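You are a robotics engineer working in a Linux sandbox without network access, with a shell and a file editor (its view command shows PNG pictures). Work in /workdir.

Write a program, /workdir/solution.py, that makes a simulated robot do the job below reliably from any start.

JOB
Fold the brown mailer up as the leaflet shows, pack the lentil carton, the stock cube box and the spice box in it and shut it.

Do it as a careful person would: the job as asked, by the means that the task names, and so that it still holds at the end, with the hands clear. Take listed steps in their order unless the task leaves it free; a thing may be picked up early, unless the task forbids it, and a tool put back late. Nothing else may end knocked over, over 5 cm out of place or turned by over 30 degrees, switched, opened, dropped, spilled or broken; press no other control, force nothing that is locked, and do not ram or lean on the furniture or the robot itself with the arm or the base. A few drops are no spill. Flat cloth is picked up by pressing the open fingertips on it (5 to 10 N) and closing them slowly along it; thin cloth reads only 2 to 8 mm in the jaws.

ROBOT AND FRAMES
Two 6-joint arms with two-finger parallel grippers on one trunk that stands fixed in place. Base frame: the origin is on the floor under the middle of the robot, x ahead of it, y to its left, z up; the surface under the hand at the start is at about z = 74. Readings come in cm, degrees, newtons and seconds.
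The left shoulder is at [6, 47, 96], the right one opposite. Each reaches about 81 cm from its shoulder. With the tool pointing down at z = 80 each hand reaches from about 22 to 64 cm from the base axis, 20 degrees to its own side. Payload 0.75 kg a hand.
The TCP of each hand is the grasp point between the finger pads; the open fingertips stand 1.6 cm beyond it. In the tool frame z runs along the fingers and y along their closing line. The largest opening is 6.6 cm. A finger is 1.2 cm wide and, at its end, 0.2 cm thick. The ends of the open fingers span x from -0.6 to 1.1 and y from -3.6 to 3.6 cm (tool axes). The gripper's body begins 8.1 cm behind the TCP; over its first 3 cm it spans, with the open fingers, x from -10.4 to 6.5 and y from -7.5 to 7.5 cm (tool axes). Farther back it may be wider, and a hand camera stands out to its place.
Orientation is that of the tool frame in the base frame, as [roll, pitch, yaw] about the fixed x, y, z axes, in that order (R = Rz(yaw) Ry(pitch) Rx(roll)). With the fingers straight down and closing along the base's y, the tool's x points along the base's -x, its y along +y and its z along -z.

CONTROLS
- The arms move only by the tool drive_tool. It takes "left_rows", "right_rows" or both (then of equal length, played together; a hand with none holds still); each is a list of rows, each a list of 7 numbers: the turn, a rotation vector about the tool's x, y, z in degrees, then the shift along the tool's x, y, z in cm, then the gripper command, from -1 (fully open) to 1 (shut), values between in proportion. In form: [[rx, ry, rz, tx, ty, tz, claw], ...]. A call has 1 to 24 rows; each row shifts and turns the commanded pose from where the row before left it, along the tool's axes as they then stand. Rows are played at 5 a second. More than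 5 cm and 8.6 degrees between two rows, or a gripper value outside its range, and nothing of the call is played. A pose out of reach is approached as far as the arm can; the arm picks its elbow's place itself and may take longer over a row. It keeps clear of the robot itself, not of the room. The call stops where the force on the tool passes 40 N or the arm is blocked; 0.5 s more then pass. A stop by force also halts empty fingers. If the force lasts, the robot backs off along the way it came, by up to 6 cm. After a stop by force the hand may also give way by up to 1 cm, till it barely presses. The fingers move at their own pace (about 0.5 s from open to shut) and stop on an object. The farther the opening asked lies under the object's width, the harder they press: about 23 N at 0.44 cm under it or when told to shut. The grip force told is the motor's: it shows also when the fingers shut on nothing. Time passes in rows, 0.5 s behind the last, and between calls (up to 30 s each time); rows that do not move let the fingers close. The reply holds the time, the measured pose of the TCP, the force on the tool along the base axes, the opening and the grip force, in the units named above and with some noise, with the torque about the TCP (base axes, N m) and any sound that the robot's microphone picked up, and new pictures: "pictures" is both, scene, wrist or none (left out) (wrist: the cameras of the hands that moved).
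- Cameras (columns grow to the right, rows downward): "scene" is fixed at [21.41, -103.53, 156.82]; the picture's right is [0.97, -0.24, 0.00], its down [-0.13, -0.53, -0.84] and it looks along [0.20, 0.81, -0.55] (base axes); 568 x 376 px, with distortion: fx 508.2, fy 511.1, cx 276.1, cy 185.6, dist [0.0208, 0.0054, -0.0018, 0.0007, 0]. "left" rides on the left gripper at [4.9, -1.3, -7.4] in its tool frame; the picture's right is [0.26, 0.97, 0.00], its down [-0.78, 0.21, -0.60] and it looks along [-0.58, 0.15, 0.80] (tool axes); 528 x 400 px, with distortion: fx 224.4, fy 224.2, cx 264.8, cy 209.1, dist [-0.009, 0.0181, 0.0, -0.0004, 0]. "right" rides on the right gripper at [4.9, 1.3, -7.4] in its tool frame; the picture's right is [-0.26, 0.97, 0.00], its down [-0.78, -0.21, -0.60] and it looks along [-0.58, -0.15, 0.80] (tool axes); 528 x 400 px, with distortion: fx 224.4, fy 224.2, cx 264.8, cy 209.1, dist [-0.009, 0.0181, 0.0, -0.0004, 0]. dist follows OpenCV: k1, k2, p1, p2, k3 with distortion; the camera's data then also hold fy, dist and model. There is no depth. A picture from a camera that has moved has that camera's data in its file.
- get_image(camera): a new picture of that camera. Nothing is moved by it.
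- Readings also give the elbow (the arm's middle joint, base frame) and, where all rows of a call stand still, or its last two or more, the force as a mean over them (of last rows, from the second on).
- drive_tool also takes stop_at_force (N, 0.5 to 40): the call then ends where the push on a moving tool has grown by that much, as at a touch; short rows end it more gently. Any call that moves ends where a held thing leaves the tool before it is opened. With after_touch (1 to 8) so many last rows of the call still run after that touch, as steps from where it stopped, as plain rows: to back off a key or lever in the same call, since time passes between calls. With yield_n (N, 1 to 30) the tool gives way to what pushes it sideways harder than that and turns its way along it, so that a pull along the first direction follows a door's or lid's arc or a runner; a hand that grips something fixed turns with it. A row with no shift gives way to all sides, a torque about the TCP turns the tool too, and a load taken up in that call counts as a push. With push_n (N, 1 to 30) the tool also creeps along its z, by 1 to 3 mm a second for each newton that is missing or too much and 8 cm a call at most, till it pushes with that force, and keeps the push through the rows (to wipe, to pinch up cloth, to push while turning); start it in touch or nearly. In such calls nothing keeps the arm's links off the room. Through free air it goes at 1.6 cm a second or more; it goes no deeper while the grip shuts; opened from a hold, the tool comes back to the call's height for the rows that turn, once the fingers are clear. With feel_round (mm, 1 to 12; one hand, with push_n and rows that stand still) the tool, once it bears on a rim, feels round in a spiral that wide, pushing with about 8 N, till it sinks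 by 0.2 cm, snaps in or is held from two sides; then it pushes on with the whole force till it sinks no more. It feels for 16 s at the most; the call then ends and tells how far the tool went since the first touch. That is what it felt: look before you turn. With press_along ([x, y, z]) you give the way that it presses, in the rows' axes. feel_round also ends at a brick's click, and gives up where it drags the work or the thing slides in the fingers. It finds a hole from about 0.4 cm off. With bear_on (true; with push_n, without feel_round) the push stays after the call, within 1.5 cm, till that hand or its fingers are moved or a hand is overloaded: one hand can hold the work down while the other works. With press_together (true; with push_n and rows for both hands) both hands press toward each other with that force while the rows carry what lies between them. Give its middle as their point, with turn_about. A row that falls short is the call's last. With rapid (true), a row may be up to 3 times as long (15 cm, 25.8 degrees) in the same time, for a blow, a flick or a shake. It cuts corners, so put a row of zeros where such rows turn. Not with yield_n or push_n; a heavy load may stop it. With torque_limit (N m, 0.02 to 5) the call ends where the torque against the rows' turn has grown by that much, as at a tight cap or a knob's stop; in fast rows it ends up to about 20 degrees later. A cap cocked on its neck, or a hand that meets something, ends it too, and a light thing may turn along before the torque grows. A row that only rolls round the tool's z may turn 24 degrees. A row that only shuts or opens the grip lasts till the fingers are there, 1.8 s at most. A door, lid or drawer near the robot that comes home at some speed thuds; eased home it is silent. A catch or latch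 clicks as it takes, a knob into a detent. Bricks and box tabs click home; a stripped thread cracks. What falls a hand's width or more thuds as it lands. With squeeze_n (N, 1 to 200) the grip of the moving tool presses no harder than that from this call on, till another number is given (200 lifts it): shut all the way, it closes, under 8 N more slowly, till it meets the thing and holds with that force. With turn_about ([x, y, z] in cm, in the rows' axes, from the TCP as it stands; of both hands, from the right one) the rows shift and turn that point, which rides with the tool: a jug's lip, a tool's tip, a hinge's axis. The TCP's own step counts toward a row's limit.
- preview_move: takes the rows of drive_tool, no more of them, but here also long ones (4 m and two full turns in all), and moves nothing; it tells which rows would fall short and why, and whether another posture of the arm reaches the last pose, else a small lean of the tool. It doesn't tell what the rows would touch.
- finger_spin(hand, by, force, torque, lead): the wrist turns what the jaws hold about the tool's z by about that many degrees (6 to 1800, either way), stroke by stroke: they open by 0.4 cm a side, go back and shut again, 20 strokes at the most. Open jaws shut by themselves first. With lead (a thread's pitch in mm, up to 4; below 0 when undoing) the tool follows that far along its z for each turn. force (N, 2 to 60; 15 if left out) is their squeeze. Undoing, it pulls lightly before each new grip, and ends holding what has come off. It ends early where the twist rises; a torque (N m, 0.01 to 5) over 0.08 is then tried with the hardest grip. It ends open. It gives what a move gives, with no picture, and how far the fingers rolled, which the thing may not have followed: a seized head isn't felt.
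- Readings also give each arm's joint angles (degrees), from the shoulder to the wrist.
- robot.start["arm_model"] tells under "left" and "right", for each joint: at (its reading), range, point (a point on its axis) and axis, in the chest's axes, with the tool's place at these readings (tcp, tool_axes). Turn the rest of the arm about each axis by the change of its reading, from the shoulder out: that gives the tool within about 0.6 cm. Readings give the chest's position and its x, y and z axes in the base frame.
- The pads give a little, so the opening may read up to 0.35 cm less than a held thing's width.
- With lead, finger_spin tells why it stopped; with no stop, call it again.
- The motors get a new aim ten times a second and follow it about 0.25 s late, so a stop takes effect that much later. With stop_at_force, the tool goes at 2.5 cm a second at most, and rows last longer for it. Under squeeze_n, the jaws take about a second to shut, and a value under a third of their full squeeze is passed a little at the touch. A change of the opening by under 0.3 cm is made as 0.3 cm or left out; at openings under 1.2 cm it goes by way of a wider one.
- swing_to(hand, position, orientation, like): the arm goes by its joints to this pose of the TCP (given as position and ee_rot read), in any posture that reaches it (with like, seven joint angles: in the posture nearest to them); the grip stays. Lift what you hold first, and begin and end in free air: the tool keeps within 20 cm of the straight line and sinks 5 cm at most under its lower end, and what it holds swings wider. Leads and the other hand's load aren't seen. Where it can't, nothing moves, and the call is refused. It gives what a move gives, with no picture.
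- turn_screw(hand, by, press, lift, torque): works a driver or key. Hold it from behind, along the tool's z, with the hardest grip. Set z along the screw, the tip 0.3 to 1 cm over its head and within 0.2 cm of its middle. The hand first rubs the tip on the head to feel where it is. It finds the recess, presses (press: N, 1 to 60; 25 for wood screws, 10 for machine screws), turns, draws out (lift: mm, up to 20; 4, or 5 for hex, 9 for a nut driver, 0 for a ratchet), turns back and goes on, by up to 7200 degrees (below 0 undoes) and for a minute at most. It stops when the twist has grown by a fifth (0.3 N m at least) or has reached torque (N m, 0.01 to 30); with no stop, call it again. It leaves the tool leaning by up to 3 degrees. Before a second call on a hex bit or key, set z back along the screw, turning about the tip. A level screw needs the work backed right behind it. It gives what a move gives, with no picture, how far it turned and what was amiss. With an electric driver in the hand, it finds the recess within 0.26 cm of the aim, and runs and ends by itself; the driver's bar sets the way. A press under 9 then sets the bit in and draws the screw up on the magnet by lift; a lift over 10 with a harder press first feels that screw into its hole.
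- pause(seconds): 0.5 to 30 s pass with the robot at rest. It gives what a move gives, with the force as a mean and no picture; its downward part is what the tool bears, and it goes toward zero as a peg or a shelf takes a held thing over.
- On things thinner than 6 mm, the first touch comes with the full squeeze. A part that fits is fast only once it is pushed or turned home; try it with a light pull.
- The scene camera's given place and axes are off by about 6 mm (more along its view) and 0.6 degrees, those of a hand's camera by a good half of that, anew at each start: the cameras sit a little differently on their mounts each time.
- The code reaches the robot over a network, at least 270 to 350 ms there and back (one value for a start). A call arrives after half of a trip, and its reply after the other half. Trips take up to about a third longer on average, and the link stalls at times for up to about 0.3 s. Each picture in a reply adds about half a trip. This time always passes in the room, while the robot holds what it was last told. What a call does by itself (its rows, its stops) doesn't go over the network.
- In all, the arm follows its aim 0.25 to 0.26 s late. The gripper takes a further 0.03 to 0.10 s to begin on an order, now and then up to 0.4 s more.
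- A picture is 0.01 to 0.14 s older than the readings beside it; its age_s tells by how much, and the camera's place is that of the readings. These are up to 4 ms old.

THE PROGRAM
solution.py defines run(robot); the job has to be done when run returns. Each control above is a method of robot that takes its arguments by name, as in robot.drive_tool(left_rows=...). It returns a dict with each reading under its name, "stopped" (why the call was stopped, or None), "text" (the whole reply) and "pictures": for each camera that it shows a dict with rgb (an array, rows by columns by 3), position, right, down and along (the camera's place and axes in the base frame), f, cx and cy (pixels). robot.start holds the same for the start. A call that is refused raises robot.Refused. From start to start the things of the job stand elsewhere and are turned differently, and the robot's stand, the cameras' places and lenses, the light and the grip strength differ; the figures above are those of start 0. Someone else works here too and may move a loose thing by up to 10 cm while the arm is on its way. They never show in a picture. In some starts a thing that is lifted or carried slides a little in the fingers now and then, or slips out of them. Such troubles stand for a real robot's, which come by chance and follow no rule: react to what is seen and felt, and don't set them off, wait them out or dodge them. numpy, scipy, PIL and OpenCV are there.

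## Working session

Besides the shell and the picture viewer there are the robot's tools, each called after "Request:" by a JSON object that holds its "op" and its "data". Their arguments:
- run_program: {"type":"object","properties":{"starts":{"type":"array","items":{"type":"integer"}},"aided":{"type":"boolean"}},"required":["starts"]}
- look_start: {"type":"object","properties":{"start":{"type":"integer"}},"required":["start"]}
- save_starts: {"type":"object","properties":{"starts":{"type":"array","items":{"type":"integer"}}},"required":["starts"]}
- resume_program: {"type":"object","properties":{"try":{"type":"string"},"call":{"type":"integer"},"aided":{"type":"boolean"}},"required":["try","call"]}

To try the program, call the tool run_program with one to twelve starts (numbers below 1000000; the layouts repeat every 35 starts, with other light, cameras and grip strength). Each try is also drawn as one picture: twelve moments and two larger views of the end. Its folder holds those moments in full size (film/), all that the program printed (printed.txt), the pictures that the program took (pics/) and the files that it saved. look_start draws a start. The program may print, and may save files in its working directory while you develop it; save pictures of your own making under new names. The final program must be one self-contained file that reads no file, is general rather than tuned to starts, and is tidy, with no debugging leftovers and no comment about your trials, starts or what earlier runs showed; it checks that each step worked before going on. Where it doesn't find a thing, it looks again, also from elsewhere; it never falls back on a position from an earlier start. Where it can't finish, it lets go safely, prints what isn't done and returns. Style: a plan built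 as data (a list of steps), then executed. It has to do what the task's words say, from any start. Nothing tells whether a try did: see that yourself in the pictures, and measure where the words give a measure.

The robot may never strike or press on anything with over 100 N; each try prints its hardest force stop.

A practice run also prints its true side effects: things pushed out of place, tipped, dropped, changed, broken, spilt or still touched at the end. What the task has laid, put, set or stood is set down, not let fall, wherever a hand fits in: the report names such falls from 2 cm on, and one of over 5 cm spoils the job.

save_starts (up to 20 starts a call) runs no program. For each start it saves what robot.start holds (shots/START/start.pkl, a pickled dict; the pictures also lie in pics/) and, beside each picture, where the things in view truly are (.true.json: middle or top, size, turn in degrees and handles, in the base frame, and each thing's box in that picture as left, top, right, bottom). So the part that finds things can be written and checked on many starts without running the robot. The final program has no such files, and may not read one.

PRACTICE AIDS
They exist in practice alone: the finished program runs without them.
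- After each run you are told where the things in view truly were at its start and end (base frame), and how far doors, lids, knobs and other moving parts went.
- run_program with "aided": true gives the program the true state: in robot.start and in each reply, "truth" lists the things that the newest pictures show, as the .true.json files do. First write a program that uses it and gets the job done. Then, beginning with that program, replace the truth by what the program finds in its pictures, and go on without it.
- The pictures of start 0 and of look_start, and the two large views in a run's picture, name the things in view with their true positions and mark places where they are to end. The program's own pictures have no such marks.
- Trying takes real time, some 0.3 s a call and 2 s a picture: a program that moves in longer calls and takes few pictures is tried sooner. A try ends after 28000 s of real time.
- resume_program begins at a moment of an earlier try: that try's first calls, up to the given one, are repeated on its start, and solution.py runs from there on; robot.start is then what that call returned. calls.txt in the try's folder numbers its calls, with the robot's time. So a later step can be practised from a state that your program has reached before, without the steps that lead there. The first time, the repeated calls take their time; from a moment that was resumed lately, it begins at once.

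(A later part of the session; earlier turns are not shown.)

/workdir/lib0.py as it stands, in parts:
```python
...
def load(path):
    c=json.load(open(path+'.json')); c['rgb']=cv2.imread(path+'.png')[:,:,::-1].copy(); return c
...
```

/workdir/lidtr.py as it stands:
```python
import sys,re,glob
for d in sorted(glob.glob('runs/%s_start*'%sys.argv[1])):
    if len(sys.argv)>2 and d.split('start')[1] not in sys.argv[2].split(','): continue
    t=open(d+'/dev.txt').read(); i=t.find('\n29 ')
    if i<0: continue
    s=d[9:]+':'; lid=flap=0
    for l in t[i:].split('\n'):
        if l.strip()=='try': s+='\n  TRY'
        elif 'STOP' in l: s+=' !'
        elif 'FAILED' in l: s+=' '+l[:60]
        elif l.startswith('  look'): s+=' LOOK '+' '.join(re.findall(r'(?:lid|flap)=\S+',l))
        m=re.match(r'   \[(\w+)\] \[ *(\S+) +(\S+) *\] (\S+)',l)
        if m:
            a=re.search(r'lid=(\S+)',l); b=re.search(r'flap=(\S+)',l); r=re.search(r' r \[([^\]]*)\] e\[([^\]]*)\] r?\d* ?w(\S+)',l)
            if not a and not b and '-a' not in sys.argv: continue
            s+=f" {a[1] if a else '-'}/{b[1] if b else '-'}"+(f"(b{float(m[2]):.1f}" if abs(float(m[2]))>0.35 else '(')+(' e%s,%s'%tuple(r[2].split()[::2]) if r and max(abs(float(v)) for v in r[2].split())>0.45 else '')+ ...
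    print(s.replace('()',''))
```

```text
truly, at the start (base frame, cm): brown mailer middle [34.7, 2.4, 74.1], turned -95.0 degrees; lentil carton middle [42.7, 31.7, 74.9], turned -101.0 degrees; brown mailer inside top [35.1, 2.4, 74.3], turned -95.0 degrees; stock cube box middle [48.9, 19.6, 74.9], turned -114.0 degrees; spice box middle [56.3, -22.9, 74.9], turned -73.0 degrees; brown mailer left wall top middle [36.0, 18.3, 74.1], turned to 0.0 degrees (shut 90.0, open 0.0); brown mailer left inner wall middle [36.3, 21.5, 74.1], turned to 0.0 degrees (shut 90.0, open 0.0); brown mailer left outer wall middle [35.7, 15.1, 74.1], turned to -0.0 degrees (shut 90.0, open 0.0); brown mailer right outer wall middle [33.6, -10.3, 74.1], turned to -0.0 degrees (shut 90.0, open 0.0); brown mailer right wall top middle [33.3, -13.5, 74.1], turned to 0.0 degrees (shut 90.0, open 0.0); brown mailer left back ear middle [44.3, 13.8, 74.1], turned to 0.0 degrees (shut 90.0, open 0.0); brown mailer right inner wall middle [33.1, -16.7, 74.1], turned to 0.0 degrees (shut 90.0, open 0.0); brown mailer left front ear middle [27.0, 15.2, 74.1], turned to -0.0 degrees (shut 90.0, open 0.0); brown mailer right front ear middle [25.0, -8.9, 74.1], turned to -0.0 degrees (shut 90.0, open 0.0); brown mailer right back ear middle [42.3, -10.4, 74.1], turned to 0.0 degrees (shut 90.0, open 0.0); brown mailer left lid wing middle [53.1, 11.7, 74.1], turned to 0.0 degrees (shut 90.0, open 0.0)
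truly, at the end (base frame, cm): brown mailer right wall top middle [38.8, -9.1, 80.0], turned to 80.5 degrees (shut 90.0, open 0.0); brown mailer left wall top middle [39.1, 10.0, 80.0], turned to 85.3 degrees (shut 90.0, open 0.0); brown mailer right outer wall middle [38.8, -9.4, 77.1], turned to 89.6 degrees (shut 90.0, open 0.0); brown mailer right inner wall middle [38.8, -8.7, 77.2], turned to 98.7 degrees (shut 90.0, open 0.0); brown mailer right lid wing middle [38.8, -8.0, 77.6], turned to 96.8 degrees (shut 90.0, open 0.0); brown mailer left outer wall middle [39.1, 10.3, 77.1], turned to 89.5 degrees (shut 90.0, open 0.0); brown mailer left inner wall middle [39.1, 9.6, 77.2], turned to 94.0 degrees (shut 90.0, open 0.0); brown mailer left lid wing middle [39.1, 9.1, 77.6], turned to 92.3 degrees (shut 90.0, open 0.0); eight-sided hub middle [26.0, -38.5, 77.9], turned -90.0 degrees; brown mailer lid middle [39.0, 0.4, 79.7], turned to 91.1 degrees (shut 90.0, open 0.0); brown mailer front wall middle [33.0, 0.5, 77.0], turned to 89.2 degrees (shut 90.0, open 0.0); brown mailer tuck flap middle [33.3, 0.5, 76.9], turned to 88.5 degrees (shut 90.0, open 0.0); marble foot middle [40.0, -38.5, 76.7], turned -90.0 degrees; brown mailer back wall middle [44.8, 0.4, 77.1], turned to 91.2 degrees (shut 90.0, open 0.0); square post middle [54.5, -43.0, 75.2], turned -98.0 degrees; yoghurt maker cover middle [34.2, 56.0, 79.6], turned 180.0 degrees
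truly, parts that move: brown mailer left wall top turns from 90 (shut) to 0 (open) degrees: 0 at the start, -0.1 to 98 on the way, 85.3 at the end; brown mailer left inner wall turns from 90 (shut) to 0 (open) degrees: 0 at the start, 0 to 110.6 on the way, 94 at the end; brown mailer left outer wall turns from 90 (shut) to 0 (open) degrees: -0 at the start, -0.2 to 90.6 on the way, 89.5 at the end; brown mailer right outer wall turns from 90 (shut) to 0 (open) degrees: -0 at the start, -0.2 to 90.5 on the way, 89.6 at the end; brown mailer right wall top turns from 90 (shut) to 0 (open) degrees: 0 at the start, -0.1 to 99 on the way, 80.5 at the end; brown mailer left back ear turns from 90 (shut) to 0 (open) degrees: 0 at the start, -40.5 to 164.3 on the way, 89.8 at the end; brown mailer right inner wall turns from 90 (shut) to 0 (open) degrees: 0 at the start, 0 to 111.1 on the way, 98.7 at the end; brown mailer left front ear turns from 90 (shut) to 0 (open) degrees: -0 at the start, -32 to 163.5 on the way, 89.5 at the end
done

start 30: the program ran to its end; ended at 1360 s after 669 calls; force stops 0; side effects: none; picture: runs/073_start30/film.png
truly, at the start (base frame, cm): brown mailer middle [30.8, 0.0, 74.1], turned -113.0 degrees; lentil carton middle [42.0, 25.5, 74.9], turned -116.0 degrees; brown mailer inside top [31.1, -0.2, 74.3], turned -113.0 degrees; stock cube box middle [54.9, 18.8, 74.9], turned -66.0 degrees; spice box middle [52.2, -23.8, 74.9], turned -127.0 degrees; brown mailer left inner wall middle [38.3, 17.6, 74.1], turned to 0.0 degrees (shut 90.0, open 0.0); brown mailer left wall top middle [37.1, 14.7, 74.1], turned to 0.0 degrees (shut 90.0, open 0.0); brown mailer left outer wall middle [35.8, 11.7, 74.1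], turned to -0.0 degrees (shut 90.0, open 0.0); brown mailer left front ear middle [27.6, 14.5, 74.1], turned to -0.0 degrees (shut 90.0, open 0.0); brown mailer left back ear middle [43.5, 7.7, 74.1], turned to 0.0 degrees (shut 90.0, open 0.0); brown mailer right back ear middle [34.0, -14.5, 74.1], turned to 0.0 degrees (shut 90.0, open 0.0); brown mailer back wall middle [38.9, -3.5, 74.1], turned to -0.0 degrees (shut 90.0, open 0.0); brown mailer right outer wall middle [25.8, -11.7, 74.1], turned to -0.0 degrees (shut 90.0, open 0.0); brown mailer right wall top middle [24.5, -14.7, 74.1], turned to 0.0 degrees (shut 90.0, open 0.0); brown mailer right lid wing middle [42.7, -16.9, 74.1], turned to 0.0 degrees (shut 90.0, open 0.0); brown mailer lid middle [46.8, -6.9, 74.1], turned to -0.0 degrees (shut 90.0, open 0.0)
truly, at the end (base frame, cm): brown mailer right wall top middle [39.6, -8.3, 80.0], turned to 82.0 degrees (shut 90.0, open 0.0); brown mailer left wall top middle [39.5, 10.7, 80.0], turned to 81.4 degrees (shut 90.0, open 0.0); brown mailer right outer wall middle [39.6, -8.6, 77.1], turned to 89.6 degrees (shut 90.0, open 0.0); brown mailer left outer wall middle [39.5, 11.1, 77.1], turned to 89.6 degrees (shut 90.0, open 0.0); brown mailer right inner wall middle [39.6, -7.9, 77.2], turned to 97.3 degrees (shut 90.0, open 0.0); brown mailer right lid wing middle [39.6, -7.3, 77.6], turned to 95.9 degrees (shut 90.0, open 0.0); brown mailer left inner wall middle [39.5, 10.3, 77.2], turned to 97.8 degrees (shut 90.0, open 0.0); brown mailer left lid wing middle [39.6, 9.8, 77.6], turned to 92.8 degrees (shut 90.0, open 0.0); eight-sided hub middle [26.0, -38.5, 77.9], turned -90.0 degrees; brown mailer lid middle [39.6, 1.2, 79.7], turned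 to 91.2 degrees (shut 90.0, open 0.0); brown mailer front wall middle [33.6, 1.2, 77.0], turned to 89.3 degrees (shut 90.0, open 0.0); brown mailer tuck flap middle [33.9, 1.2, 76.9], turned to 88.4 degrees (shut 90.0, open 0.0); marble foot middle [40.0, -38.5, 76.7], turned -90.0 degrees; brown mailer back wall middle [45.4, 1.2, 77.1], turned to 91.1 degrees (shut 90.0, open 0.0); yoghurt maker cover middle [34.2, 56.0, 79.6], turned 180.0 degrees; square post middle [54.5, -43.0, 75.2], turned -98.0 degrees
truly, parts that move: brown mailer left inner wall turns from 90 (shut) to 0 (open) degrees: 0 at the start, 0 to 110.5 on the way, 97.8 at the end; brown mailer left wall top turns from 90 (shut) to 0 (open) degrees: 0 at the start, -0.1 to 98.8 on the way, 81.4 at the end; brown mailer left outer wall turns from 90 (shut) to 0 (open) degrees: -0 at the start, -0.2 to 90.5 on the way, 89.6 at the end; brown mailer left front ear turns from 90 (shut) to 0 (open) degrees: -0 at the start, -33.4 to 161.9 on the way, 89.5 at the end; brown mailer left back ear turns from 90 (shut) to 0 (open) degrees: 0 at the start, -39.5 to 162.9 on the way, 89.5 at the end; brown mailer right back ear turns from 90 (shut) to 0 (open) degrees: 0 at the start, -16.9 to 161.8 on the way, 89.5 at the end; brown mailer back wall turns from 90 (shut) to 0 (open) degrees: -0 at the start, -0 to 149.4 on the way, 91.1 at the end; brown mailer right outer wall turns from 90 (shut) to 0 (open) degrees: -0 at the start, -0.2 to 90.6 on the way, 89.6 at the end
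done

start 32: the program ran to its end; ended at 1354 s after 677 calls; force stops 0; side effects: none; picture: runs/073_start32/film.png
truly, at the start (base frame, cm): brown mailer middle [33.4, -4.3, 74.1], turned -90.0 degrees; lentil carton middle [46.1, 32.3, 74.9], turned -57.0 degrees; brown mailer inside top [33.8, -4.3, 74.3], turned -90.0 degrees; stock cube box middle [54.4, 18.4, 74.9], turned -71.0 degrees; spice box middle [59.8, -19.1, 74.9], turned -61.0 degrees; brown mailer left inner wall middle [33.5, 14.9, 74.1], turned to 0.0 degrees (shut 90.0, open 0.0); brown mailer left wall top middle [33.5, 11.7, 74.1], turned to 0.0 degrees (shut 90.0, open 0.0); brown mailer left back ear middle [42.1, 7.8, 74.1], turned to 0.0 degrees (shut 90.0, open 0.0); brown mailer left outer wall middle [33.5, 8.5, 74.1], turned to -0.0 degrees (shut 90.0, open 0.0); brown mailer left lid wing middle [51.0, 6.4, 74.1], turned to 0.0 degrees (shut 90.0, open 0.0); brown mailer left front ear middle [24.8, 7.9, 74.1], turned to -0.0 degrees (shut 90.0, open 0.0); brown mailer front wall middle [24.6, -4.2, 74.1], turned to 0.0 degrees (shut 90.0, open 0.0); brown mailer right front ear middle [24.6, -16.3, 74.1], turned to -0.0 degrees (shut 90.0, open 0.0); brown mailer right outer wall middle [33.3, -17.0, 74.1], turned to -0.0 degrees (shut 90.0, open 0.0); brown mailer right wall top middle [33.3, -20.3, 74.1], turned to 0.0 degrees (shut 90.0, open 0.0); brown mailer back wall middle [42.2, -4.3, 74.1], turned to -0.0 degrees (shut 90.0, open 0.0)
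truly, at the end (base frame, cm): brown mailer right wall top middle [38.7, -8.9, 80.0], turned to 82.8 degrees (shut 90.0, open 0.0); brown mailer left wall top middle [38.9, 10.2, 80.0], turned to 82.9 degrees (shut 90.0, open 0.0); brown mailer right outer wall middle [38.7, -9.2, 77.1], turned to 89.6 degrees (shut 90.0, open 0.0); brown mailer right inner wall middle [38.7, -8.5, 77.2], turned to 96.4 degrees (shut 90.0, open 0.0); brown mailer left outer wall middle [38.9, 10.5, 77.1], turned to 89.6 degrees (shut 90.0, open 0.0); brown mailer right lid wing middle [38.7, -7.8, 77.6], turned to 95.6 degrees (shut 90.0, open 0.0); brown mailer left inner wall middle [38.9, 9.8, 77.2], turned to 96.3 degrees (shut 90.0, open 0.0); brown mailer left lid wing middle [38.9, 9.3, 77.6], turned to 92.6 degrees (shut 90.0, open 0.0); eight-sided hub middle [26.0, -38.5, 77.9], turned -90.0 degrees; brown mailer lid middle [38.9, 0.7, 79.7], turned to 91.1 degrees (shut 90.0, open 0.0); brown mailer front wall middle [32.9, 0.7, 77.0], turned to 89.2 degrees (shut 90.0, open 0.0); brown mailer tuck flap middle [33.2, 0.7, 76.9], turned to 88.5 degrees (shut 90.0, open 0.0); marble foot middle [40.0, -38.5, 76.7], turned -90.0 degrees; brown mailer back wall middle [44.7, 0.6, 77.1], turned to 91.2 degrees (shut 90.0, open 0.0); yoghurt maker cover middle [34.2, 56.0, 79.6], turned 180.0 degrees; square post middle [54.5, -43.0, 75.2], turned -98.0 degrees
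truly, parts that move: brown mailer left inner wall turns from 90 (shut) to 0 (open) degrees: 0 at the start, -0.3 to 109.2 on the way, 96.3 at the end; brown mailer left wall top turns from 90 (shut) to 0 (open) degrees: 0 at the start, -0.1 to 98.7 on the way, 82.9 at the end; brown mailer left back ear turns from 90 (shut) to 0 (open) degrees: 0 at the start, -40 to 163.2 on the way, 89.5 at the end; brown mailer left outer wall turns from 90 (shut) to 0 (open) degrees: -0 at the start, -0.2 to 90.6 on the way, 89.6 at the end; brown mailer left lid wing turns from 90 (shut) to 0 (open) degrees: 0 at the start, 0 to 161.2 on the way, 92.6 at the end; brown mailer left front ear turns from 90 (shut) to 0 (open) degrees: -0 at the start, -33.3 to 163.9 on the way, 89.5 at the end; brown mailer front wall turns from 90 (shut) to 0 (open) degrees: 0 at the start, 0 to 149.5 on the way, 89.2 at the end; brown mailer right front ear turns from 90 (shut) to 0 (open) degrees: -0 at the start, -37.1 to 160.4 on the way, 89.5 at the end
done

start 33: the program ran to its end; ended at 1454 s after 714 calls; force stops 0; side effects: none; picture: runs/073_start33/film.png
truly, at the start (base frame, cm): brown mailer middle [33.5, -8.6, 74.1], turned -77.0 degrees; lentil carton middle [45.6, 31.2, 74.9], turned -105.0 degrees; brown mailer inside top [33.9, -8.5, 74.3], turned -77.0 degrees; stock cube box middle [60.9, 12.3, 74.9], turned -82.0 degrees; spice box middle [49.2, -25.1, 74.9], turned -88.0 degrees; brown mailer left inner wall middle [29.3, 10.1, 74.1], turned to 0.0 degrees (shut 90.0, open 0.0); brown mailer left wall top middle [30.0, 7.0, 74.1], turned to 0.0 degrees (shut 90.0, open 0.0); brown mailer front wall middle [25.0, -10.5, 74.1], turned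 to 0.0 degrees (shut 90.0, open 0.0); brown mailer left outer wall middle [30.7, 3.9, 74.1], turned to -0.0 degrees (shut 90.0, open 0.0); brown mailer right outer wall middle [36.3, -21.0, 74.1], turned to -0.0 degrees (shut 90.0, open 0.0); brown mailer left back ear middle [39.3, 5.2, 74.1], turned to 0.0 degrees (shut 90.0, open 0.0); brown mailer back wall middle [42.1, -6.6, 74.1], turned to -0.0 degrees (shut 90.0, open 0.0); brown mailer right front ear middle [27.7, -22.3, 74.1], turned to -0.0 degrees (shut 90.0, open 0.0); brown mailer right wall top middle [37.0, -24.2, 74.1], turned to 0.0 degrees (shut 90.0, open 0.0); brown mailer right back ear middle [44.6, -18.5, 74.1], turned to 0.0 degrees (shut 90.0, open 0.0); brown mailer left front ear middle [22.4, 1.3, 74.1], turned to -0.0 degrees (shut 90.0, open 0.0)
truly, at the end (base frame, cm): brown mailer right wall top middle [39.3, -8.5, 80.0], turned to 85.8 degrees (shut 90.0, open 0.0); brown mailer left wall top middle [39.5, 10.6, 80.0], turned to 82.6 degrees (shut 90.0, open 0.0); brown mailer right outer wall middle [39.3, -8.8, 77.1], turned to 89.5 degrees (shut 90.0, open 0.0); brown mailer left outer wall middle [39.5, 10.9, 77.1], turned to 89.6 degrees (shut 90.0, open 0.0); brown mailer right inner wall middle [39.3, -8.1, 77.1], turned to 93.5 degrees (shut 90.0, open 0.0); brown mailer left inner wall middle [39.5, 10.2, 77.2], turned to 96.6 degrees (shut 90.0, open 0.0); brown mailer right lid wing middle [39.3, -7.4, 77.6], turned to 95.0 degrees (shut 90.0, open 0.0); brown mailer left lid wing middle [39.5, 9.7, 77.6], turned to 92.8 degrees (shut 90.0, open 0.0); eight-sided hub middle [26.0, -38.5, 77.9], turned -90.0 degrees; brown mailer lid middle [39.4, 1.1, 79.7], turned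 to 91.1 degrees (shut 90.0, open 0.0); brown mailer front wall middle [33.5, 1.1, 77.0], turned to 89.2 degrees (shut 90.0, open 0.0); brown mailer tuck flap middle [33.8, 1.1, 76.9], turned to 88.5 degrees (shut 90.0, open 0.0); marble foot middle [40.0, -38.5, 76.7], turned -90.0 degrees; brown mailer back wall middle [45.3, 1.0, 77.1], turned to 91.2 degrees (shut 90.0, open 0.0); yoghurt maker cover middle [34.2, 56.0, 79.6], turned 180.0 degrees; square post middle [54.5, -43.0, 75.2], turned -98.0 degrees
truly, parts that move: brown mailer left inner wall turns from 90 (shut) to 0 (open) degrees: 0 at the start, 0 to 109.6 on the way, 96.6 at the end; brown mailer left wall top turns from 90 (shut) to 0 (open) degrees: 0 at the start, -0.1 to 98.6 on the way, 82.6 at the end; brown mailer front wall turns from 90 (shut) to 0 (open) degrees: 0 at the start, 0 to 149.3 on the way, 89.2 at the end; brown mailer left outer wall turns from 90 (shut) to 0 (open) degrees: -0 at the start, -0.2 to 90.6 on the way, 89.6 at the end; brown mailer right outer wall turns from 90 (shut) to 0 (open) degrees: -0 at the start, -0.2 to 90.6 on the way, 89.5 at the end; brown mailer left back ear turns from 90 (shut) to 0 (open) degrees: 0 at the start, -39.3 to 161.5 on the way, 89.9 at the end; brown mailer back wall turns from 90 (shut) to 0 (open) degrees: -0 at the start, -0 to 149.1 on the way, 91.2 at the end; brown mailer right front ear turns from 90 (shut) to 0 (open) degrees: -0 at the start, -36.6 to 161.1 on the way, 89.5 at the end
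done
```

```bash
cd /workdir; python3 lidtr.py 073; grep -l FORCED runs/073*/dev.txt; sed -n '/^25 /,$p' runs/073_start28/dev.txt | cut -c1-250
```

```text
start13:
  TRY 4/69 5/80 5/92 1/108 3/109 11/110 19/110 ! 28/110 37/111 52/109 ! ! 57/110( e-0.3,-0.5) 61/112(b0.4) 65/112(b0.4) 71/110(b0.4) 73/110(b0.4) 73/110(b0.4) 73/110(b0.4) 73/110(b0.4) 72/101(b0.5) 72/101(b0.5) 72/101(b0.5) 80/98(b0.5) 86/94(b0.5) 91/88(b0.5) 91/88(b0.5) 91/88(b0.5) 91/-(b0.5) LOOK lid=107/91 flap=90/88
start19:
  TRY 4/68 6/78 5/93 2/112 4/109 11/109 19/108 ! 27/108 37/109 49/108 ! 56/113(b0.9) 60/113(b1.0 e0.4,-0.5) 65/113(b1.1 e0.5,-0.4) 69/111(b1.0 e0.4,-0.3) 73/110(b1.1) 60/106(b1.4 e0.3,-0.6) ! 60/103(b2.0 e0.3,-0.5) 63/100(b2.2 e0.6,-0.3) 63/100(b2.4 e0.9,0.4) 63/102(b2.4 e1.1,1.1) 63/103(b2.5 e1.3,1.6) 65/79(b3.2 e0.5,-0.7) 65/76(b3.6 e0.4,-0.6) 67/75(b3.6 e0.5,-0.5) 70/75(b3.6 e0.6,-0.4) 74/74(b3.6 e0.6,-0.4) 77/71(b3.7 e0.5,-0.3) 68/66(b3.7 e0.4,-0.7)   FAILED: the flap's edge does not go inside the front wall 68/66(b3.7 e0.4,-0.7) LOOK lid=47/45 flap=67/66 LOOK 
  TRY 40/59 32/58 24/59 17/58 9/58 0/58 -9/60   FAILED: a pose was out of reach -12/61 LOOK lid=1/3 flap=91/52
  TRY -/52 -/52 -/52 -/52 -/52 -/52 4/53 13/58 17/58 25/58 22/58 26/58 34/58 43/58 50/58 60/58 68/58 72/58 76/58 80/58 85/58 86/49( e0.3,0.5) 87/46( e0.3,0.5) 87/45 87/45 86/52(b-0.5) 79/57(b-0.6) 71/59(b-0.6) 78/59(b-0.6) 85/59(b-0.6) 86/54(b-0.6) 81/54(b-0.6) 54/54(b-0.6) 54/54(b-0.6) LOOK lid=55/54 flap=54/54 FAILED at 29 shut the lid: it does not look right
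start21:
  TRY 5/71 6/84 5/100 2/116 6/114 11/114 18/113 26/115 36/114 47/116 54/116 58/116 63/116 68/116 70/116 70/116 70/116 70/116 70/102(b0.4) 70/102 70/102 80/98 86/94 91/88 91/88 91/88 91/- LOOK lid=113/91 flap=90/88
start22:
  TRY 4/67 6/77 6/96 3/112 6/113 12/109 20/108 29/107 37/108 48/112 54/116 58/116 63/116 67/116 ! 71/116 ! 71/116 71/116 71/116 65/103(b0.5 e0.4,1.) 65/103(b0.5 e0.4,0.9) 65/103(b0.4 e0.5,1.) 73/101(b0.4 e0.3,0.9) 79/98(b0.4 e0.4,0.9) 84/95(b0.4 e0.3,0.6) 84/95(b0.4 e0.2,1.) 84/95(b0.4) 84/-(b0.4) LOOK lid=111/84 flap=90/95
start23:
  TRY 4/68 7/78 6/96 4/115 6/115 11/113 19/113 27/113 36/115 47/116 53/123 57/122 61/122 66/121 70/122 70/122 70/122 70/122 69/104 67/103 68/103( e0.5,0.4) 78/99 86/93 91/88 91/88 91/88 91/- LOOK lid=111/91 flap=90/88
start26:
  TRY 5/71 6/82 6/98 4/116 8/110 13/109 22/110 29/110 39/112 47/114 53/116 58/116 63/116 68/116 71/116 71/116 71/116 71/116 70/102(b0.4) 70/102 70/102 79/98 86/94 91/88 91/88 91/88 91/88 LOOK lid=107/91 flap=90/88
start27:
  TRY 4/69 6/81 6/98 3/116 7/111 12/109 20/108 29/110 38/111 48/112 ! 55/116 60/116 64/116 69/116 72/116 72/116 72/116 72/116 71/102 71/102 71/102 81/97 88/92 91/88 91/88 91/88 91/88 LOOK lid=86/91 flap=87/88
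start29:
  TRY 4/67 6/78 6/96 4/116 6/112 7/117(b-0.6) 14/118(b-0.7) 21/119(b-0.7) 31/121(b-0.7) 44/123(b-0.6) ! 50/129(b-0.6) 56/128 62/128 67/127 68/128( e0.5,0.1) 68/128( e0.5,0.1) 68/128( e0.5,0.1) 68/128( e0.5,0.1) 71/106 69/103 68/103(b-0.4 e0.5,0.2) 80/98(b-0.5) 88/92(b-0.5) 91/88(b-0.5) 91/88(b-0.5 e-0.2,-0.5) 91/88(b-0.5) 91/-(b-0.5) LOOK lid=103/91 flap=90/88
start30:
  TRY 4/70 6/83 6/97 2/114 5/112 12/112 20/111 29/110 38/111 47/111 ! 54/116 59/115 64/115 68/115 72/115 72/115 72/115 72/115 71/102 71/102 71/102 81/97 88/92 91/88 91/88 91/88 91/- LOOK lid=104/91 flap=90/88
start32:
  TRY 4/71 6/82 6/97 3/116 ! 5/120 13/120 21/119 29/118 38/118 48/118( e0.5,0.2) ! 55/124 59/124 64/124 69/123 70/121 70/123 70/123 70/123 71/102 71/102 71/102 82/97 88/92 91/88 91/88( e-0.2,-0.5) 91/88 91/88 LOOK lid=118/91 flap=92/88
start33:
  TRY 4/72 6/84 6/100 2/116 5/114 12/115 20/114 28/115 37/116 47/116( e0.5,0.3) ! 54/122 58/122 63/122 68/122 70/122 70/122 70/122 70/122 70/102 70/102 70/102 80/98 86/93 91/88 91/88( e-0.2,-0.6) 91/88 91/88 LOOK lid=102/91 flap=90/88
25 crease the tuck flap #568
  try
  look [38.9  1.2] -2.3 q[0.62] err [-0.  0.] -0.3 lid=-14/2 Lt=90/82 Li=90/98 Rt=90/81 Ri=90/98
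26 fold the left wing in #585
  try
  look [38.9  1.3] -1.9 q[0.61] err [0.  0.1] -0.6 lid=-13/3 Lt=90/82 Li=90/98 Lw=37/18 Rt=90/81 Ri=90/98
  try
  look [38.9  1.2] -1.8 q[0.61] err [-0.   0.1] -0.5 lid=-13/4 Lt=90/82 Li=90/98 Lw=39/20 Rt=90/81 Ri=90/98
  try
  look [38.9  1.3] -1.5 q[0.62] err [0.  0.1] -0.6 lid=-13/4 Lt=90/82 Li=90/98 Lw=41/20 Rt=90/81 Ri=90/98
FAILED at 26 fold the left wing in: it does not look right
```

```bash
cd /workdir && grep -n "tuck_flap\|shut_lid" runs/073_start22/moves.txt | cut -d: -f2- | cut -c1-190 | tail -32; grep STOP runs/073_start22/dev.txt; echo; grep -n "tuck_flap\|shut_lid\|reopen\|take_flap" runs/073_start19/moves.txt | cut -d: -f2- | cut -c1-190 | head -24
```

```text
#623 shut_lid:1736 l [-3.   9.3  6.6] e[0.  0.  0.2] r0 w0.0 F[-4.  1.  4.]
#625 shut_lid:1736 l [-2.3  9.4  6.5] e[0.7 0.1 0.1] r1 w0.0 F[-2.  2. 17.]
#627 tuck_flap:1698 l [-2.2  9.4  6.5] e[0.8 0.1 0.1] r1 w0.0 F[-3.  2. 16.] r [ 5.8 -0.8 22.3] e[-0.2 -0.1 -0.1] r0 w5.59 F[-9. -7. -0.]
#629 tuck_flap:1698 l [-2.2  9.4  6.5] e[0.8 0.1 0.1] r1 w0.0 F[-2.  1. 16.] r [ 5.9 -0.8 19.3] e[-0.2 -0.  -0.1] r0 w5.59 F[2. 1. 2.]
#631 tuck_flap:1699 l [-2.2  9.4  6.5] e[0.8 0.1 0.1] r1 w0.0 F[-2.  2. 16.] r [ 5.5 -0.9 18.8] e[-0.1 -0.2 -0.1] r0 w5.59 F[11.  6. -2.]
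#633 tuck_flap:1699 l [-2.2  9.4  6.5] e[0.8 0.1 0.1] r1 w0.0 F[-2.  2. 15.] r [ 4.5 -0.7 18. ] e[-0.   0.1 -0. ] r0 w6.21 F[10.  6. -2.]
#635 tuck_flap:1699 l [-2.2  9.4  6.5] e[0.8 0.1 0.1] r1 w0.0 F[-1. -0. 16.] r [ 4.4 -0.7 17.3] e[0.2 0.  0.2] r1 w6.21 F[ 9.  6. -1.]
#637 tuck_flap:1699 l [-2.1  9.4  6.5] e[0.9 0.1 0.1] r1 w0.0 F[-2.  1. 16.] r [ 4.5 -0.7 16.3] e[ 0.1  0.  -0. ] r1 w5.93 F[-8. -5.  4.]
#639 tuck_flap:1699 l [-2.1  9.4  6.5] e[0.9 0.1 0.1] r1 w0.0 F[-1.  0. 16.] r [ 5.2 -0.7 15.9] e[0.2 0.  0.2] r1 w5.07 F[-8. -5.  5.]
#641 tuck_flap:1700 l [-2.1  9.4  6.5] e[0.9 0.1 0.1] r1 w0.0 F[-2.  2. 17.] r [ 3.9 -0.7 15.6] e[-0.   0.1 -0.1] r1 w3.81 F[-7. -6.  5.]
#643 tuck_flap:1700 l [-2.1  9.4  6.5] e[0.9 0.1 0.1] r1 w0.0 F[-2.  1. 17.] r [ 2.5 -0.6 15.5] e[0.  0.1 0.2] r0 w3.79 F[8. 5. 1.]
#645 tuck_flap:1700 l [-2.1  9.4  6.5] e[0.9 0.  0.1] r1 w0.0 F[-2.  2. 17.] r [ 1.  -0.6 14.9] e[-0.   0.1  0.3] r1 w3.81 F[6. 5. 0.]
#647 tuck_flap:1700 l [-2.1  9.4  6.5] e[0.9 0.  0.1] r1 w0.0 F[-2.  2. 17.] r [-0.3 -0.6 14.1] e[-0.1  0.2  0.4] r0 w3.83 F[6. 6. 1.]
#649 tuck_flap:1700 l [-2.1  9.4  6.5] e[0.9 0.  0.1] r1 w0.0 F[-2.  2. 17.] r [-1.4 -0.6 13.2] e[-0.   0.1  0.5] r0 w3.83 F[ 6.  6. -0.]
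#651 tuck_flap:1700 l [-2.1  9.4  6.5] e[0.9 0.  0.1] r1 w0.0 F[-3.  0. 16.] r [-2.4 -0.6 11.5] e[0.1 0.1 0.3] r0 w3.79 F[-0.  3.  4.]
#653 tuck_flap:1702 l [-2.1  9.4  6.5] e[0.9 0.  0.1] r1 w0.0 F[-2.  2. 16.] r [-2.7 -0.6 10.7] e[-0.2  0.1 -0.1] r1 w3.47 F[-2. -1.  4.]
#655 tuck_flap:1702 l [-2.1  9.4  6.5] e[0.9 0.  0.1] r1 w0.0 F[-2.  2. 17.] r [-3.  -0.6 10.2] e[-0.1  0.1 -0. ] r0 w3.45 F[-2.  2.  7.]
#657 tuck_flap:1702 l [-2.1  9.4  6.5] e[0.9 0.  0.1] r1 w0.0 F[-2.  1. 16.] r [-3.3 -0.6  9.4] e[-0.1  0.1 -0.1] r0 w3.45 F[-2.  1.  6.]
#659 tuck_flap:1702 l [-2.1  9.4  6.5] e[0.9 0.  0.1] r1 w0.0 F[-1.  2. 16.] r [-3.6 -0.6  8.6] e[-0.1  0.1 -0.1] r0 w3.45 F[1. 2. 5.]
#662 tuck_flap:1702 l [-2.1  9.3  6.5] e[0.9 0.  0.1] r2 w0.0 F[ 1. -0.  9.] r [-3.8 -0.7  7.9] e[-0.2  0.1 -0.1] r0 w3.45 F[2. 5. 5.]
#665 shut_lid:1738 l [-2.4  9.4  6.6] e[0.6 0.  0.2] r1 w0.0 F[-1.  0.  1.] r [-3.9 -0.7  7.9] e[-0.2  0.1 -0.1] r0 w3.43 F[-3. -2.  1.]
#667 shut_lid:1738 l [-2.8  9.6  7.5] e[ 0.2  0.3 -0.4] r1 w0.0 F[ 5. -2. -6.] r [-3.8 -0.7  7.9] e[-0.2  0.1 -0.1] r0 w3.43 F[-2. -1.  0.]
#669 shut_lid:1738 l [-4.8 19.3 13.3] e[ 0.2  0.  -0.1] r0 w0.0 F[ 5. -1. -5.] r [-3.8 -0.6  7.9] e[-0.2  0.1 -0.1] r0 w3.43 F[-1. -2. -0.]
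#671 shut_lid:1739 r [-3.7 -0.7  9.2] e[0.4 0.  1. ] r1 w4.03 F[ 0. -1. -6.]
#673 shut_lid:1739 r [-4.3 -0.6  9.4] e[0.4 0.1 0.9] r1 w5.22 F[-1. -2. -5.]
#675 shut_lid:1739 r [-4.7 -0.5  9.6] e[0.5 0.2 1. ] r2 w6.04 F[-0.  0. -2.]
#677 shut_lid:1742 r [-5.1 -0.5  8.7] e[0.3 0.3 0.9] r1 w6.02 F[-4. -4.  5.]
#679 shut_lid:1742 r [-5.2 -0.4  7.7] e[0.4 0.3 0.9] r1 w6.02 F[-2. -3.  5.]
#681 shut_lid:1742 r [-5.3 -0.5  7. ] e[0.3 0.2 0.6] r1 w6.02 F[-3. -3.  5.]
#684 shut_lid:1744 r [-5.4 -0.4  8.2] e[0.2 0.3 1. ] r1 w6.02 F[ 5.  5. -6.]
#686 shut_lid:1744 r [-5.7 -0.5 13.1] e[-0.1  0.3  0.9] r1 w6.02 F[ 3.  4. -5.]
#688 shut_lid:1744 r [ -2.9 -15.7  17.9] e[0.1 0.3 0.9] r1 w6.02 F[ 6.  4. -4.]
    # 148 STOP stopped in row 2 (left hand): the force on the tool passed its ['lift_edge:1433']
    # 661 STOP stopped in row 2 (right hand): the held thing left the tool; t ['tuck_flap:1702']
    # 664 STOP stopped in row 1 (right hand): the held thing left the tool; t ['shut_lid:1738']

#583 take_flap:1622 l [-3.2  9.   6.4] e[-0.2 -0.2  0.1] r0 w0.0 F[-4.  4. 18.] r [ 6.1 -4.6 20.4] e[-0.2  0.  -0. ] r0 w5.0 F[-6. -4.  1.]
#584 take_flap:1623 l [-3.2  9.   6.4] e[-0.2 -0.2  0.1] r0 w0.0 F[-5.  3. 19.] r [ 6.2 -4.5 20.4] e[-0.1  0.1 -0. ] r0 w0.17 F[-5. -3.  0.]
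#643 shut_lid:1736 l [-2.9  9.4  9.2] e[0.1 0.  0. ] r0 w0.0 F[-5.  3.  2.]
#645 shut_lid:1736 l [-2.9  9.3  7.7] e[ 0.1 -0.   0.2] r0 w0.0 F[-4.  2.  3.]
#647 shut_lid:1736 l [-2.9  9.4  6.6] e[0.1 0.1 0.1] r0 w0.0 F[-4.  3.  5.]
#649 shut_lid:1736 l [-2.3  9.4  6.4] e[ 0.7  0.  -0.1] r1 w0.0 F[-2.  2. 17.]
#651 tuck_flap:1698 l [-2.3  9.4  6.4] e[ 0.7  0.  -0.1] r1 w0.0 F[-3.  0. 16.] r [ 6.2 -0.8 22.2] e[-0.  -0.1 -0.2] r0 w5.6 F[-8. -5. -0.]
#653 tuck_flap:1698 l [-2.2  9.4  6.4] e[ 0.8  0.  -0. ] r1 w0.0 F[-2.  1. 16.] r [ 6.1 -0.8 19.3] e[-0.1 -0.1 -0.1] r0 w5.6 F[1. 1. 2.]
#655 tuck_flap:1699 l [-2.2  9.4  6.4] e[ 0.8  0.  -0. ] r1 w0.0 F[-2.  1. 16.] r [ 5.8 -0.7 18.7] e[-0.1  0.  -0.2] r0 w5.6 F[10.  7. -3.]
#657 tuck_flap:1699 l [-2.2  9.4  6.4] e[ 0.8  0.  -0. ] r1 w0.0 F[-1.  1. 15.] r [ 4.6 -0.7 18. ] e[-0.1  0.1 -0. ] r0 w6.2 F[ 9.  7. -2.]
#659 tuck_flap:1699 l [-2.2  9.4  6.4] e[ 0.8  0.  -0. ] r1 w0.0 F[-1.  2. 16.] r [ 4.5 -0.8 17.2] e[ 0.1 -0.   0.1] r0 w6.2 F[10.  6. -1.]
#661 tuck_flap:1699 l [-2.2  9.4  6.4] e[ 0.8  0.  -0. ] r1 w0.0 F[-1.  1. 14.] r [ 4.6 -0.8 16.4] e[ 0.1 -0.  -0. ] r1 w5.92 F[-8. -5.  3.]
#663 tuck_flap:1699 l [-2.1  9.4  6.4] e[ 0.9  0.  -0. ] r1 w0.0 F[-1.  1. 14.] r [ 5.3 -0.8 15.6] e[ 0.2 -0.  -0.1] r1 w5.05 F[-8. -5.  5.]
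#665 tuck_flap:1700 l [-2.1  9.4  6.4] e[ 0.9  0.  -0. ] r1 w0.0 F[-1.  1. 15.] r [ 4.1 -0.7 15.7] e[ 0.  0. -0.] r0 w3.85 F[-3. -3.  4.]
#667 tuck_flap:1700 l [-2.1  9.4  6.4] e[ 0.9  0.  -0. ] r1 w0.0 F[-1.  1. 16.] r [ 2.7 -0.7 15.3] e[0.1 0.  0.1] r0 w3.83 F[ 8.  5. -2.]
#669 tuck_flap:1700 l [-2.1  9.4  6.4] e[ 0.9  0.  -0. ] r1 w0.0 F[-1.  2. 16.] r [ 1.4 -0.7 15. ] e[0.2 0.  0.3] r1 w3.8 F[6. 5. 0.]
#672 tuck_flap:1700 l [-2.2  9.4  6.4] e[ 0.8  0.  -0. ] r1 w0.0 F[ 3. -2.  7.] r [ 0.1 -0.7 14.2] e[0.3 0.1 0.4] r1 w3.8 F[5. 5. 1.]
#674 tuck_flap:1700 l [-2.2  9.4  6.4] e[ 0.8  0.1 -0. ] r1 w0.0 F[ 4. -1.  7.] r [-1.2 -0.6 13. ] e[0.1 0.1 0.2] r0 w3.8 F[4. 7. 1.]
#676 tuck_flap:1700 l [-2.2  9.4  6.4] e[ 0.8  0.1 -0. ] r1 w0.0 F[ 3. -2.  6.] r [-2.6 -0.7 11.4] e[-0.1  0.   0.2] r1 w3.85 F[0. 5. 5.]
#679 tuck_flap:1702 l [-2.5  9.7  5.9] e[ 0.5  0.4 -0.5] r2 w0.0 F[-1.  1.  3.] r [-2.2 -1.1 10.5] e[ 0.3 -0.3 -0.4] r1 w3.38 F[-1.  0.  6.]
#681 tuck_flap:1702 l [-2.5  9.7  5.8] e[ 0.5  0.4 -0.6] r2 w0.0 F[-1.  1.  2.] r [-2.4 -1.1  9.8] e[ 0.4 -0.3 -0.5] r1 w3.38 F[-0.  2.  6.]
#683 tuck_flap:1702 l [-2.5  9.7  5.8] e[ 0.5  0.4 -0.6] r2 w0.0 F[-1.  1.  2.] r [-2.7 -1.2  9.1] e[ 0.5 -0.4 -0.4] r1 w3.38 F[1. 3. 5.]
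#685 tuck_flap:1702 l [-2.5  9.7  5.8] e[ 0.5  0.4 -0.6] r2 w0.0 F[-0.  0.  2.] r [-3.1 -1.2  8.3] e[ 0.4 -0.5 -0.3] r1 w3.38 F[2. 2. 4.]
#687 tuck_flap:1702 l [-2.5  9.7  5.8] e[ 0.5  0.4 -0.7] r2 w0.0 F[-1.  1.  1.] r [-3.2 -1.2  7.7] e[ 0.4 -0.4 -0.3] r1 w3.35 F[ 1. -0.  6.]
```

```bash
cd /workdir && for d in runs/07[013]_start*; do awk -v d=${d:5} '/^2[5-9] /{s=$1} /^  look/ && s>=25 && s<=28 {match($0,/lid=[-0-9]+\/[-0-9]+/); l=substr($0,RSTART,RLENGTH); o=o" "s":"l} END{if(o)print d,o}' $d/dev.txt; done; sed -n '/^29 /,$p' runs/073_start19/dev.txt | grep -v "^   \[" | cut -c1-220
```

```text
070_start10  25:lid=1/2 26: 27: 28:
070_start11  25:lid=2/1 26: 27: 28:
070_start16  25:lid=-6/1 26: 27: 28:
070_start17  25:lid=1/1 26: 27: 28:
070_start18  25:lid=2/1 26: 27: 28:
070_start19  25:lid=1/2 26: 27: 28:
070_start20  25:lid=1/2 26: 27: 28:
070_start34  25:lid=2/1 26: 27: 28:
070_start6  25:lid=1/1 26: 27: 27: 27:
070_start9  25:lid=1/1 26: 27: 28:
071_start11  25:lid=1/1 26: 27: 28:
071_start13  25:lid=-0/2 26: 27: 28:
071_start15  25:lid=-2/1 26: 27: 28:
071_start24  25:lid=1/1 26: 27: 28:
071_start25  25:lid=1/1 26: 27: 28:
071_start6  25:lid=1/2 26: 27: 28:
071_start9  25:lid=1/1 26: 27: 28:
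073_start13  25:lid=-2/1 26: 27: 28:
073_start19  25:lid=1/1 26: 27: 28:
073_start21  25:lid=-4/1 26: 27: 28:
073_start22  25:lid=1/1 26: 27: 28:
073_start23  25:lid=1/1 26: 27: 28:
073_start26  25:lid=1/2 26: 27: 28:
073_start27  25: 26: 27: 28:
073_start28  25:lid=-14/2 26:lid=-13/3 26:lid=-13/4 26:lid=-13/4
073_start29  25:lid=1/1 26: 27: 28:
073_start30  25:lid=1/1 26: 27: 28:
073_start32  25:lid=1/1 26: 27: 28:
073_start33  25:lid=2/1 26: 27: 28:
29 shut the lid #641
  try
    # 671 STOP stopped in row 2 (right hand): the held thing left the tool; t ['tuck_flap:1700']
    # 678 STOP stopped in row 2 (right hand): the held thing left the tool; t ['tuck_flap:1702']
    # 691 STOP stopped in row 1 (right hand): the held thing left the tool; t ['tuck_flap:1702']
  FAILED: the flap's edge does not go inside the front wall
  look [42.7  0.3] 1.8 q[0.88] err [-0.   0.2] -0.1 lid=47/45 flap=67/66 Rt=90/81 Ri=90/98 Rw=90/96
  look [39.1  0.6] -0.8 q[0.82] err [-0.1  0. ] 0.1 Rt=90/81 Ri=90/98 Rw=90/96
  try
  FAILED: a pose was out of reach
  look [39.6  0.4] -3.4 q[0.65] err [-0.1 -0. ] -0.1 lid=1/3 flap=91/52 Rt=90/81 Ri=90/98 Rw=91/98
  try
  look [38.9  0.2] -5.5 q[0.83] err [-0.1 -0.1] -0.0 lid=55/54 flap=54/54 Rt=90/81 Ri=90/98 Rw=91/97
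FAILED at 29 shut the lid: it does not look right
```

```bash
cd /workdir && grep "tuck_flap\|shut_lid\|reopen\|take_flap" runs/073_start19/moves.txt | cut -c1-190 | sed -n '38,66p'; grep -h "STOP.*held" runs/073_start19/dev.txt | head -1; grep -n "held thing" runs/073_start19/calls.txt | head -3 | cut -c1-400; grep -c . runs/073_start19/calls.txt; python3 -c "
import pickle
for i in (0,1,2,13): print(pickle.load(open(f'shots/{i}/start.pkl','rb'))['left_position'])"
```

```text
#743 reopen_lid:1713 l [-3.1  9.3  9.2] e[-0.1 -0.1 -0. ] r0 w0.0 F[-3.  3.  2.]
#745 reopen_lid:1713 l [-3.1  9.4  7.4] e[-0.1  0.  -0.1] r0 w0.0 F[-4.  2.  2.]
#747 reopen_lid:1713 l [-2.8  9.2  6.6] e[ 0.2 -0.1  0.2] r0 w0.0 F[-4.  1.  5.]
#749 reopen_lid:1713 l [-2.4  9.3  6.6] e[ 0.6 -0.   0.1] r1 w0.0 F[-2.  2. 17.]
#752 take_flap:1622 l [-2.3  9.4  6.6] e[0.7 0.  0.1] r1 w0.0 F[-1. -0. 16.] r [ -8.3 -11.5  11. ] e[ 0.1  0.2 -0.6] r2 w4.97 F[3. 3. 2.]
#754 take_flap:1622 l [-2.3  9.4  6.6] e[0.7 0.  0.1] r1 w0.0 F[-1.  1. 15.] r [-5.1 -4.3 12.4] e[-0.1  0.3 -0.5] r2 w4.95 F[-3. -2. -4.]
#756 take_flap:1623 l [-2.3  9.4  6.6] e[0.7 0.  0.1] r1 w0.0 F[-0.  1. 16.] r [-5.  -4.2 12.6] e[ 0.   0.4 -0.3] r2 w0.2 F[-4. -4.  0.]
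#758 reopen_lid:1715 l [-2.3  9.4  6.6] e[0.7 0.  0.1] r1 w0.0 F[-1.  0. 17.] r [-4.2 -4.2 14.4] e[-0.1  0.4 -0.3] r2 w0.2 F[-1.  0. -4.]
#760 reopen_lid:1715 l [-2.3  9.4  6.6] e[0.7 0.  0.1] r1 w0.0 F[-1.  0. 15.] r [-2.9 -4.1 15.7] e[-0.2  0.5 -0.3] r2 w0.2 F[-5. -3. -3.]
#762 reopen_lid:1715 l [-2.3  9.3  6.5] e[0.7 0.  0.1] r1 w0.0 F[ 0.  0. 16.] r [-1.3 -4.2 17. ] e[-0.1  0.4 -0.2] r1 w0.2 F[-4. -4. -3.]
#764 reopen_lid:1715 l [-2.3  9.4  6.5] e[0.7 0.  0.1] r1 w0.0 F[-1.  0. 15.] r [ 0.3 -4.2 17.9] e[-0.2  0.4 -0.1] r1 w0.2 F[-3. -2. -2.]
#766 reopen_lid:1715 l [-2.3  9.4  6.5] e[0.7 0.  0.1] r1 w0.0 F[-0.  0. 16.] r [ 2.1 -4.2 18.6] e[-0.2  0.4 -0. ] r1 w0.17 F[-2. -2. -2.]
#768 reopen_lid:1715 l [-2.3  9.4  6.5] e[0.7 0.  0.1] r1 w0.0 F[-0. -0. 16.] r [ 4.  -4.2 19.2] e[-0.1  0.4  0.1] r1 w0.17 F[-5. -1.  1.]
#770 reopen_lid:1715 l [-2.3  9.4  6.5] e[0.7 0.  0.1] r1 w0.0 F[-0.  0. 16.] r [ 6.3 -4.2 19.3] e[0.2 0.4 0.1] r1 w0.17 F[-5. -1.  5.]
#772 reopen_lid:1715 r [ 6.9 -4.2 19.2] e[0. 0. 0.] r0 w0.17 F[-4. -2.  6.]
#788 shut_lid:1736 l [-2.9  9.5  9.3] e[0.1 0.1 0. ] r0 w0.0 F[-5.  2.  2.]
#790 shut_lid:1736 l [-2.9  9.4  7.6] e[0.1 0.1 0. ] r0 w0.0 F[-5.  2.  3.]
#792 shut_lid:1736 l [-2.8  9.3  6.6] e[ 0.2 -0.   0.2] r0 w0.0 F[-4.  3.  5.]
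#794 shut_lid:1736 l [-2.4  9.4  6.5] e[0.6 0.1 0.1] r1 w0.0 F[-1.  1. 17.]
#796 tuck_flap:1698 l [-2.3  9.4  6.5] e[0.7 0.1 0.1] r1 w0.0 F[-1.  2. 16.] r [ 5.2 -0.6 22.3] e[-0.1  0.1 -0.2] r0 w5.6 F[-8. -5.  0.]
#798 tuck_flap:1698 l [-2.3  9.4  6.5] e[0.7 0.1 0.1] r1 w0.0 F[-1.  1. 16.] r [ 5.1 -0.6 19.5] e[-0.2  0.1  0.1] r1 w5.6 F[1. 1. 3.]
#800 tuck_flap:1699 l [-2.3  9.4  6.5] e[0.7 0.1 0.1] r1 w0.0 F[-1.  0. 15.] r [ 5.  -0.7 18.9] e[0.1 0.1 0. ] r0 w5.6 F[10.  7. -4.]
#802 tuck_flap:1699 l [-2.3  9.4  6.5] e[0.7 0.1 0.1] r1 w0.0 F[-1.  1. 15.] r [ 3.8 -0.8 17.9] e[-0.  -0.1  0. ] r0 w6.2 F[ 8.  5. -3.]
#804 tuck_flap:1699 l [-2.3  9.4  6.5] e[0.7 0.1 0.1] r1 w0.0 F[ 0.  1. 16.] r [ 3.9 -0.8 17.2] e[ 0.3 -0.   0.2] r0 w6.2 F[ 8.  5. -1.]
#806 tuck_flap:1699 l [-2.2  9.4  6.6] e[0.8 0.1 0.1] r1 w0.0 F[-1.  0. 15.] r [ 4.2 -0.9 16.1] e[ 0.4 -0.2 -0.2] r1 w5.9 F[-6. -5.  3.]
#808 tuck_flap:1699 l [-2.2  9.4  6.6] e[0.8 0.1 0.1] r1 w0.0 F[ 0.  1. 15.] r [ 5.1 -1.1 15.4] e[ 0.7 -0.4 -0.2] r1 w5.0 F[-7. -4.  3.]
#810 tuck_flap:1700 l [-2.2  9.4  6.6] e[0.8 0.1 0.1] r1 w0.0 F[-1.  1. 16.] r [ 3.6 -0.8 15.1] e[ 0.2 -0.1 -0.4] r1 w3.8 F[-2. -3.  1.]
#812 tuck_flap:1700 l [-2.2  9.4  6.6] e[0.8 0.1 0.1] r1 w0.0 F[-1.  2. 16.] r [ 2.1 -0.9 14.7] e[ 0.2 -0.1 -0.4] r1 w3.8 F[ 8.  5. -3.]
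#814 tuck_flap:1700 l [-2.2  9.4  6.6] e[0.8 0.1 0.1] r1 w0.0 F[-1.  1. 15.] r [ 0.8 -0.9 14.1] e[ 0.3 -0.1 -0.2] r1 w3.8 F[ 7.  5. -3.]
    # 671 STOP stopped in row 2 (right hand): the held thing left the tool; t ['tuck_flap:1700']
863
[33.03, 12.37, 103.23]
[31.99, 14.85, 102.25]
[37.47, 18.24, 98.14]
[31.82, 15.25, 101.77]
```

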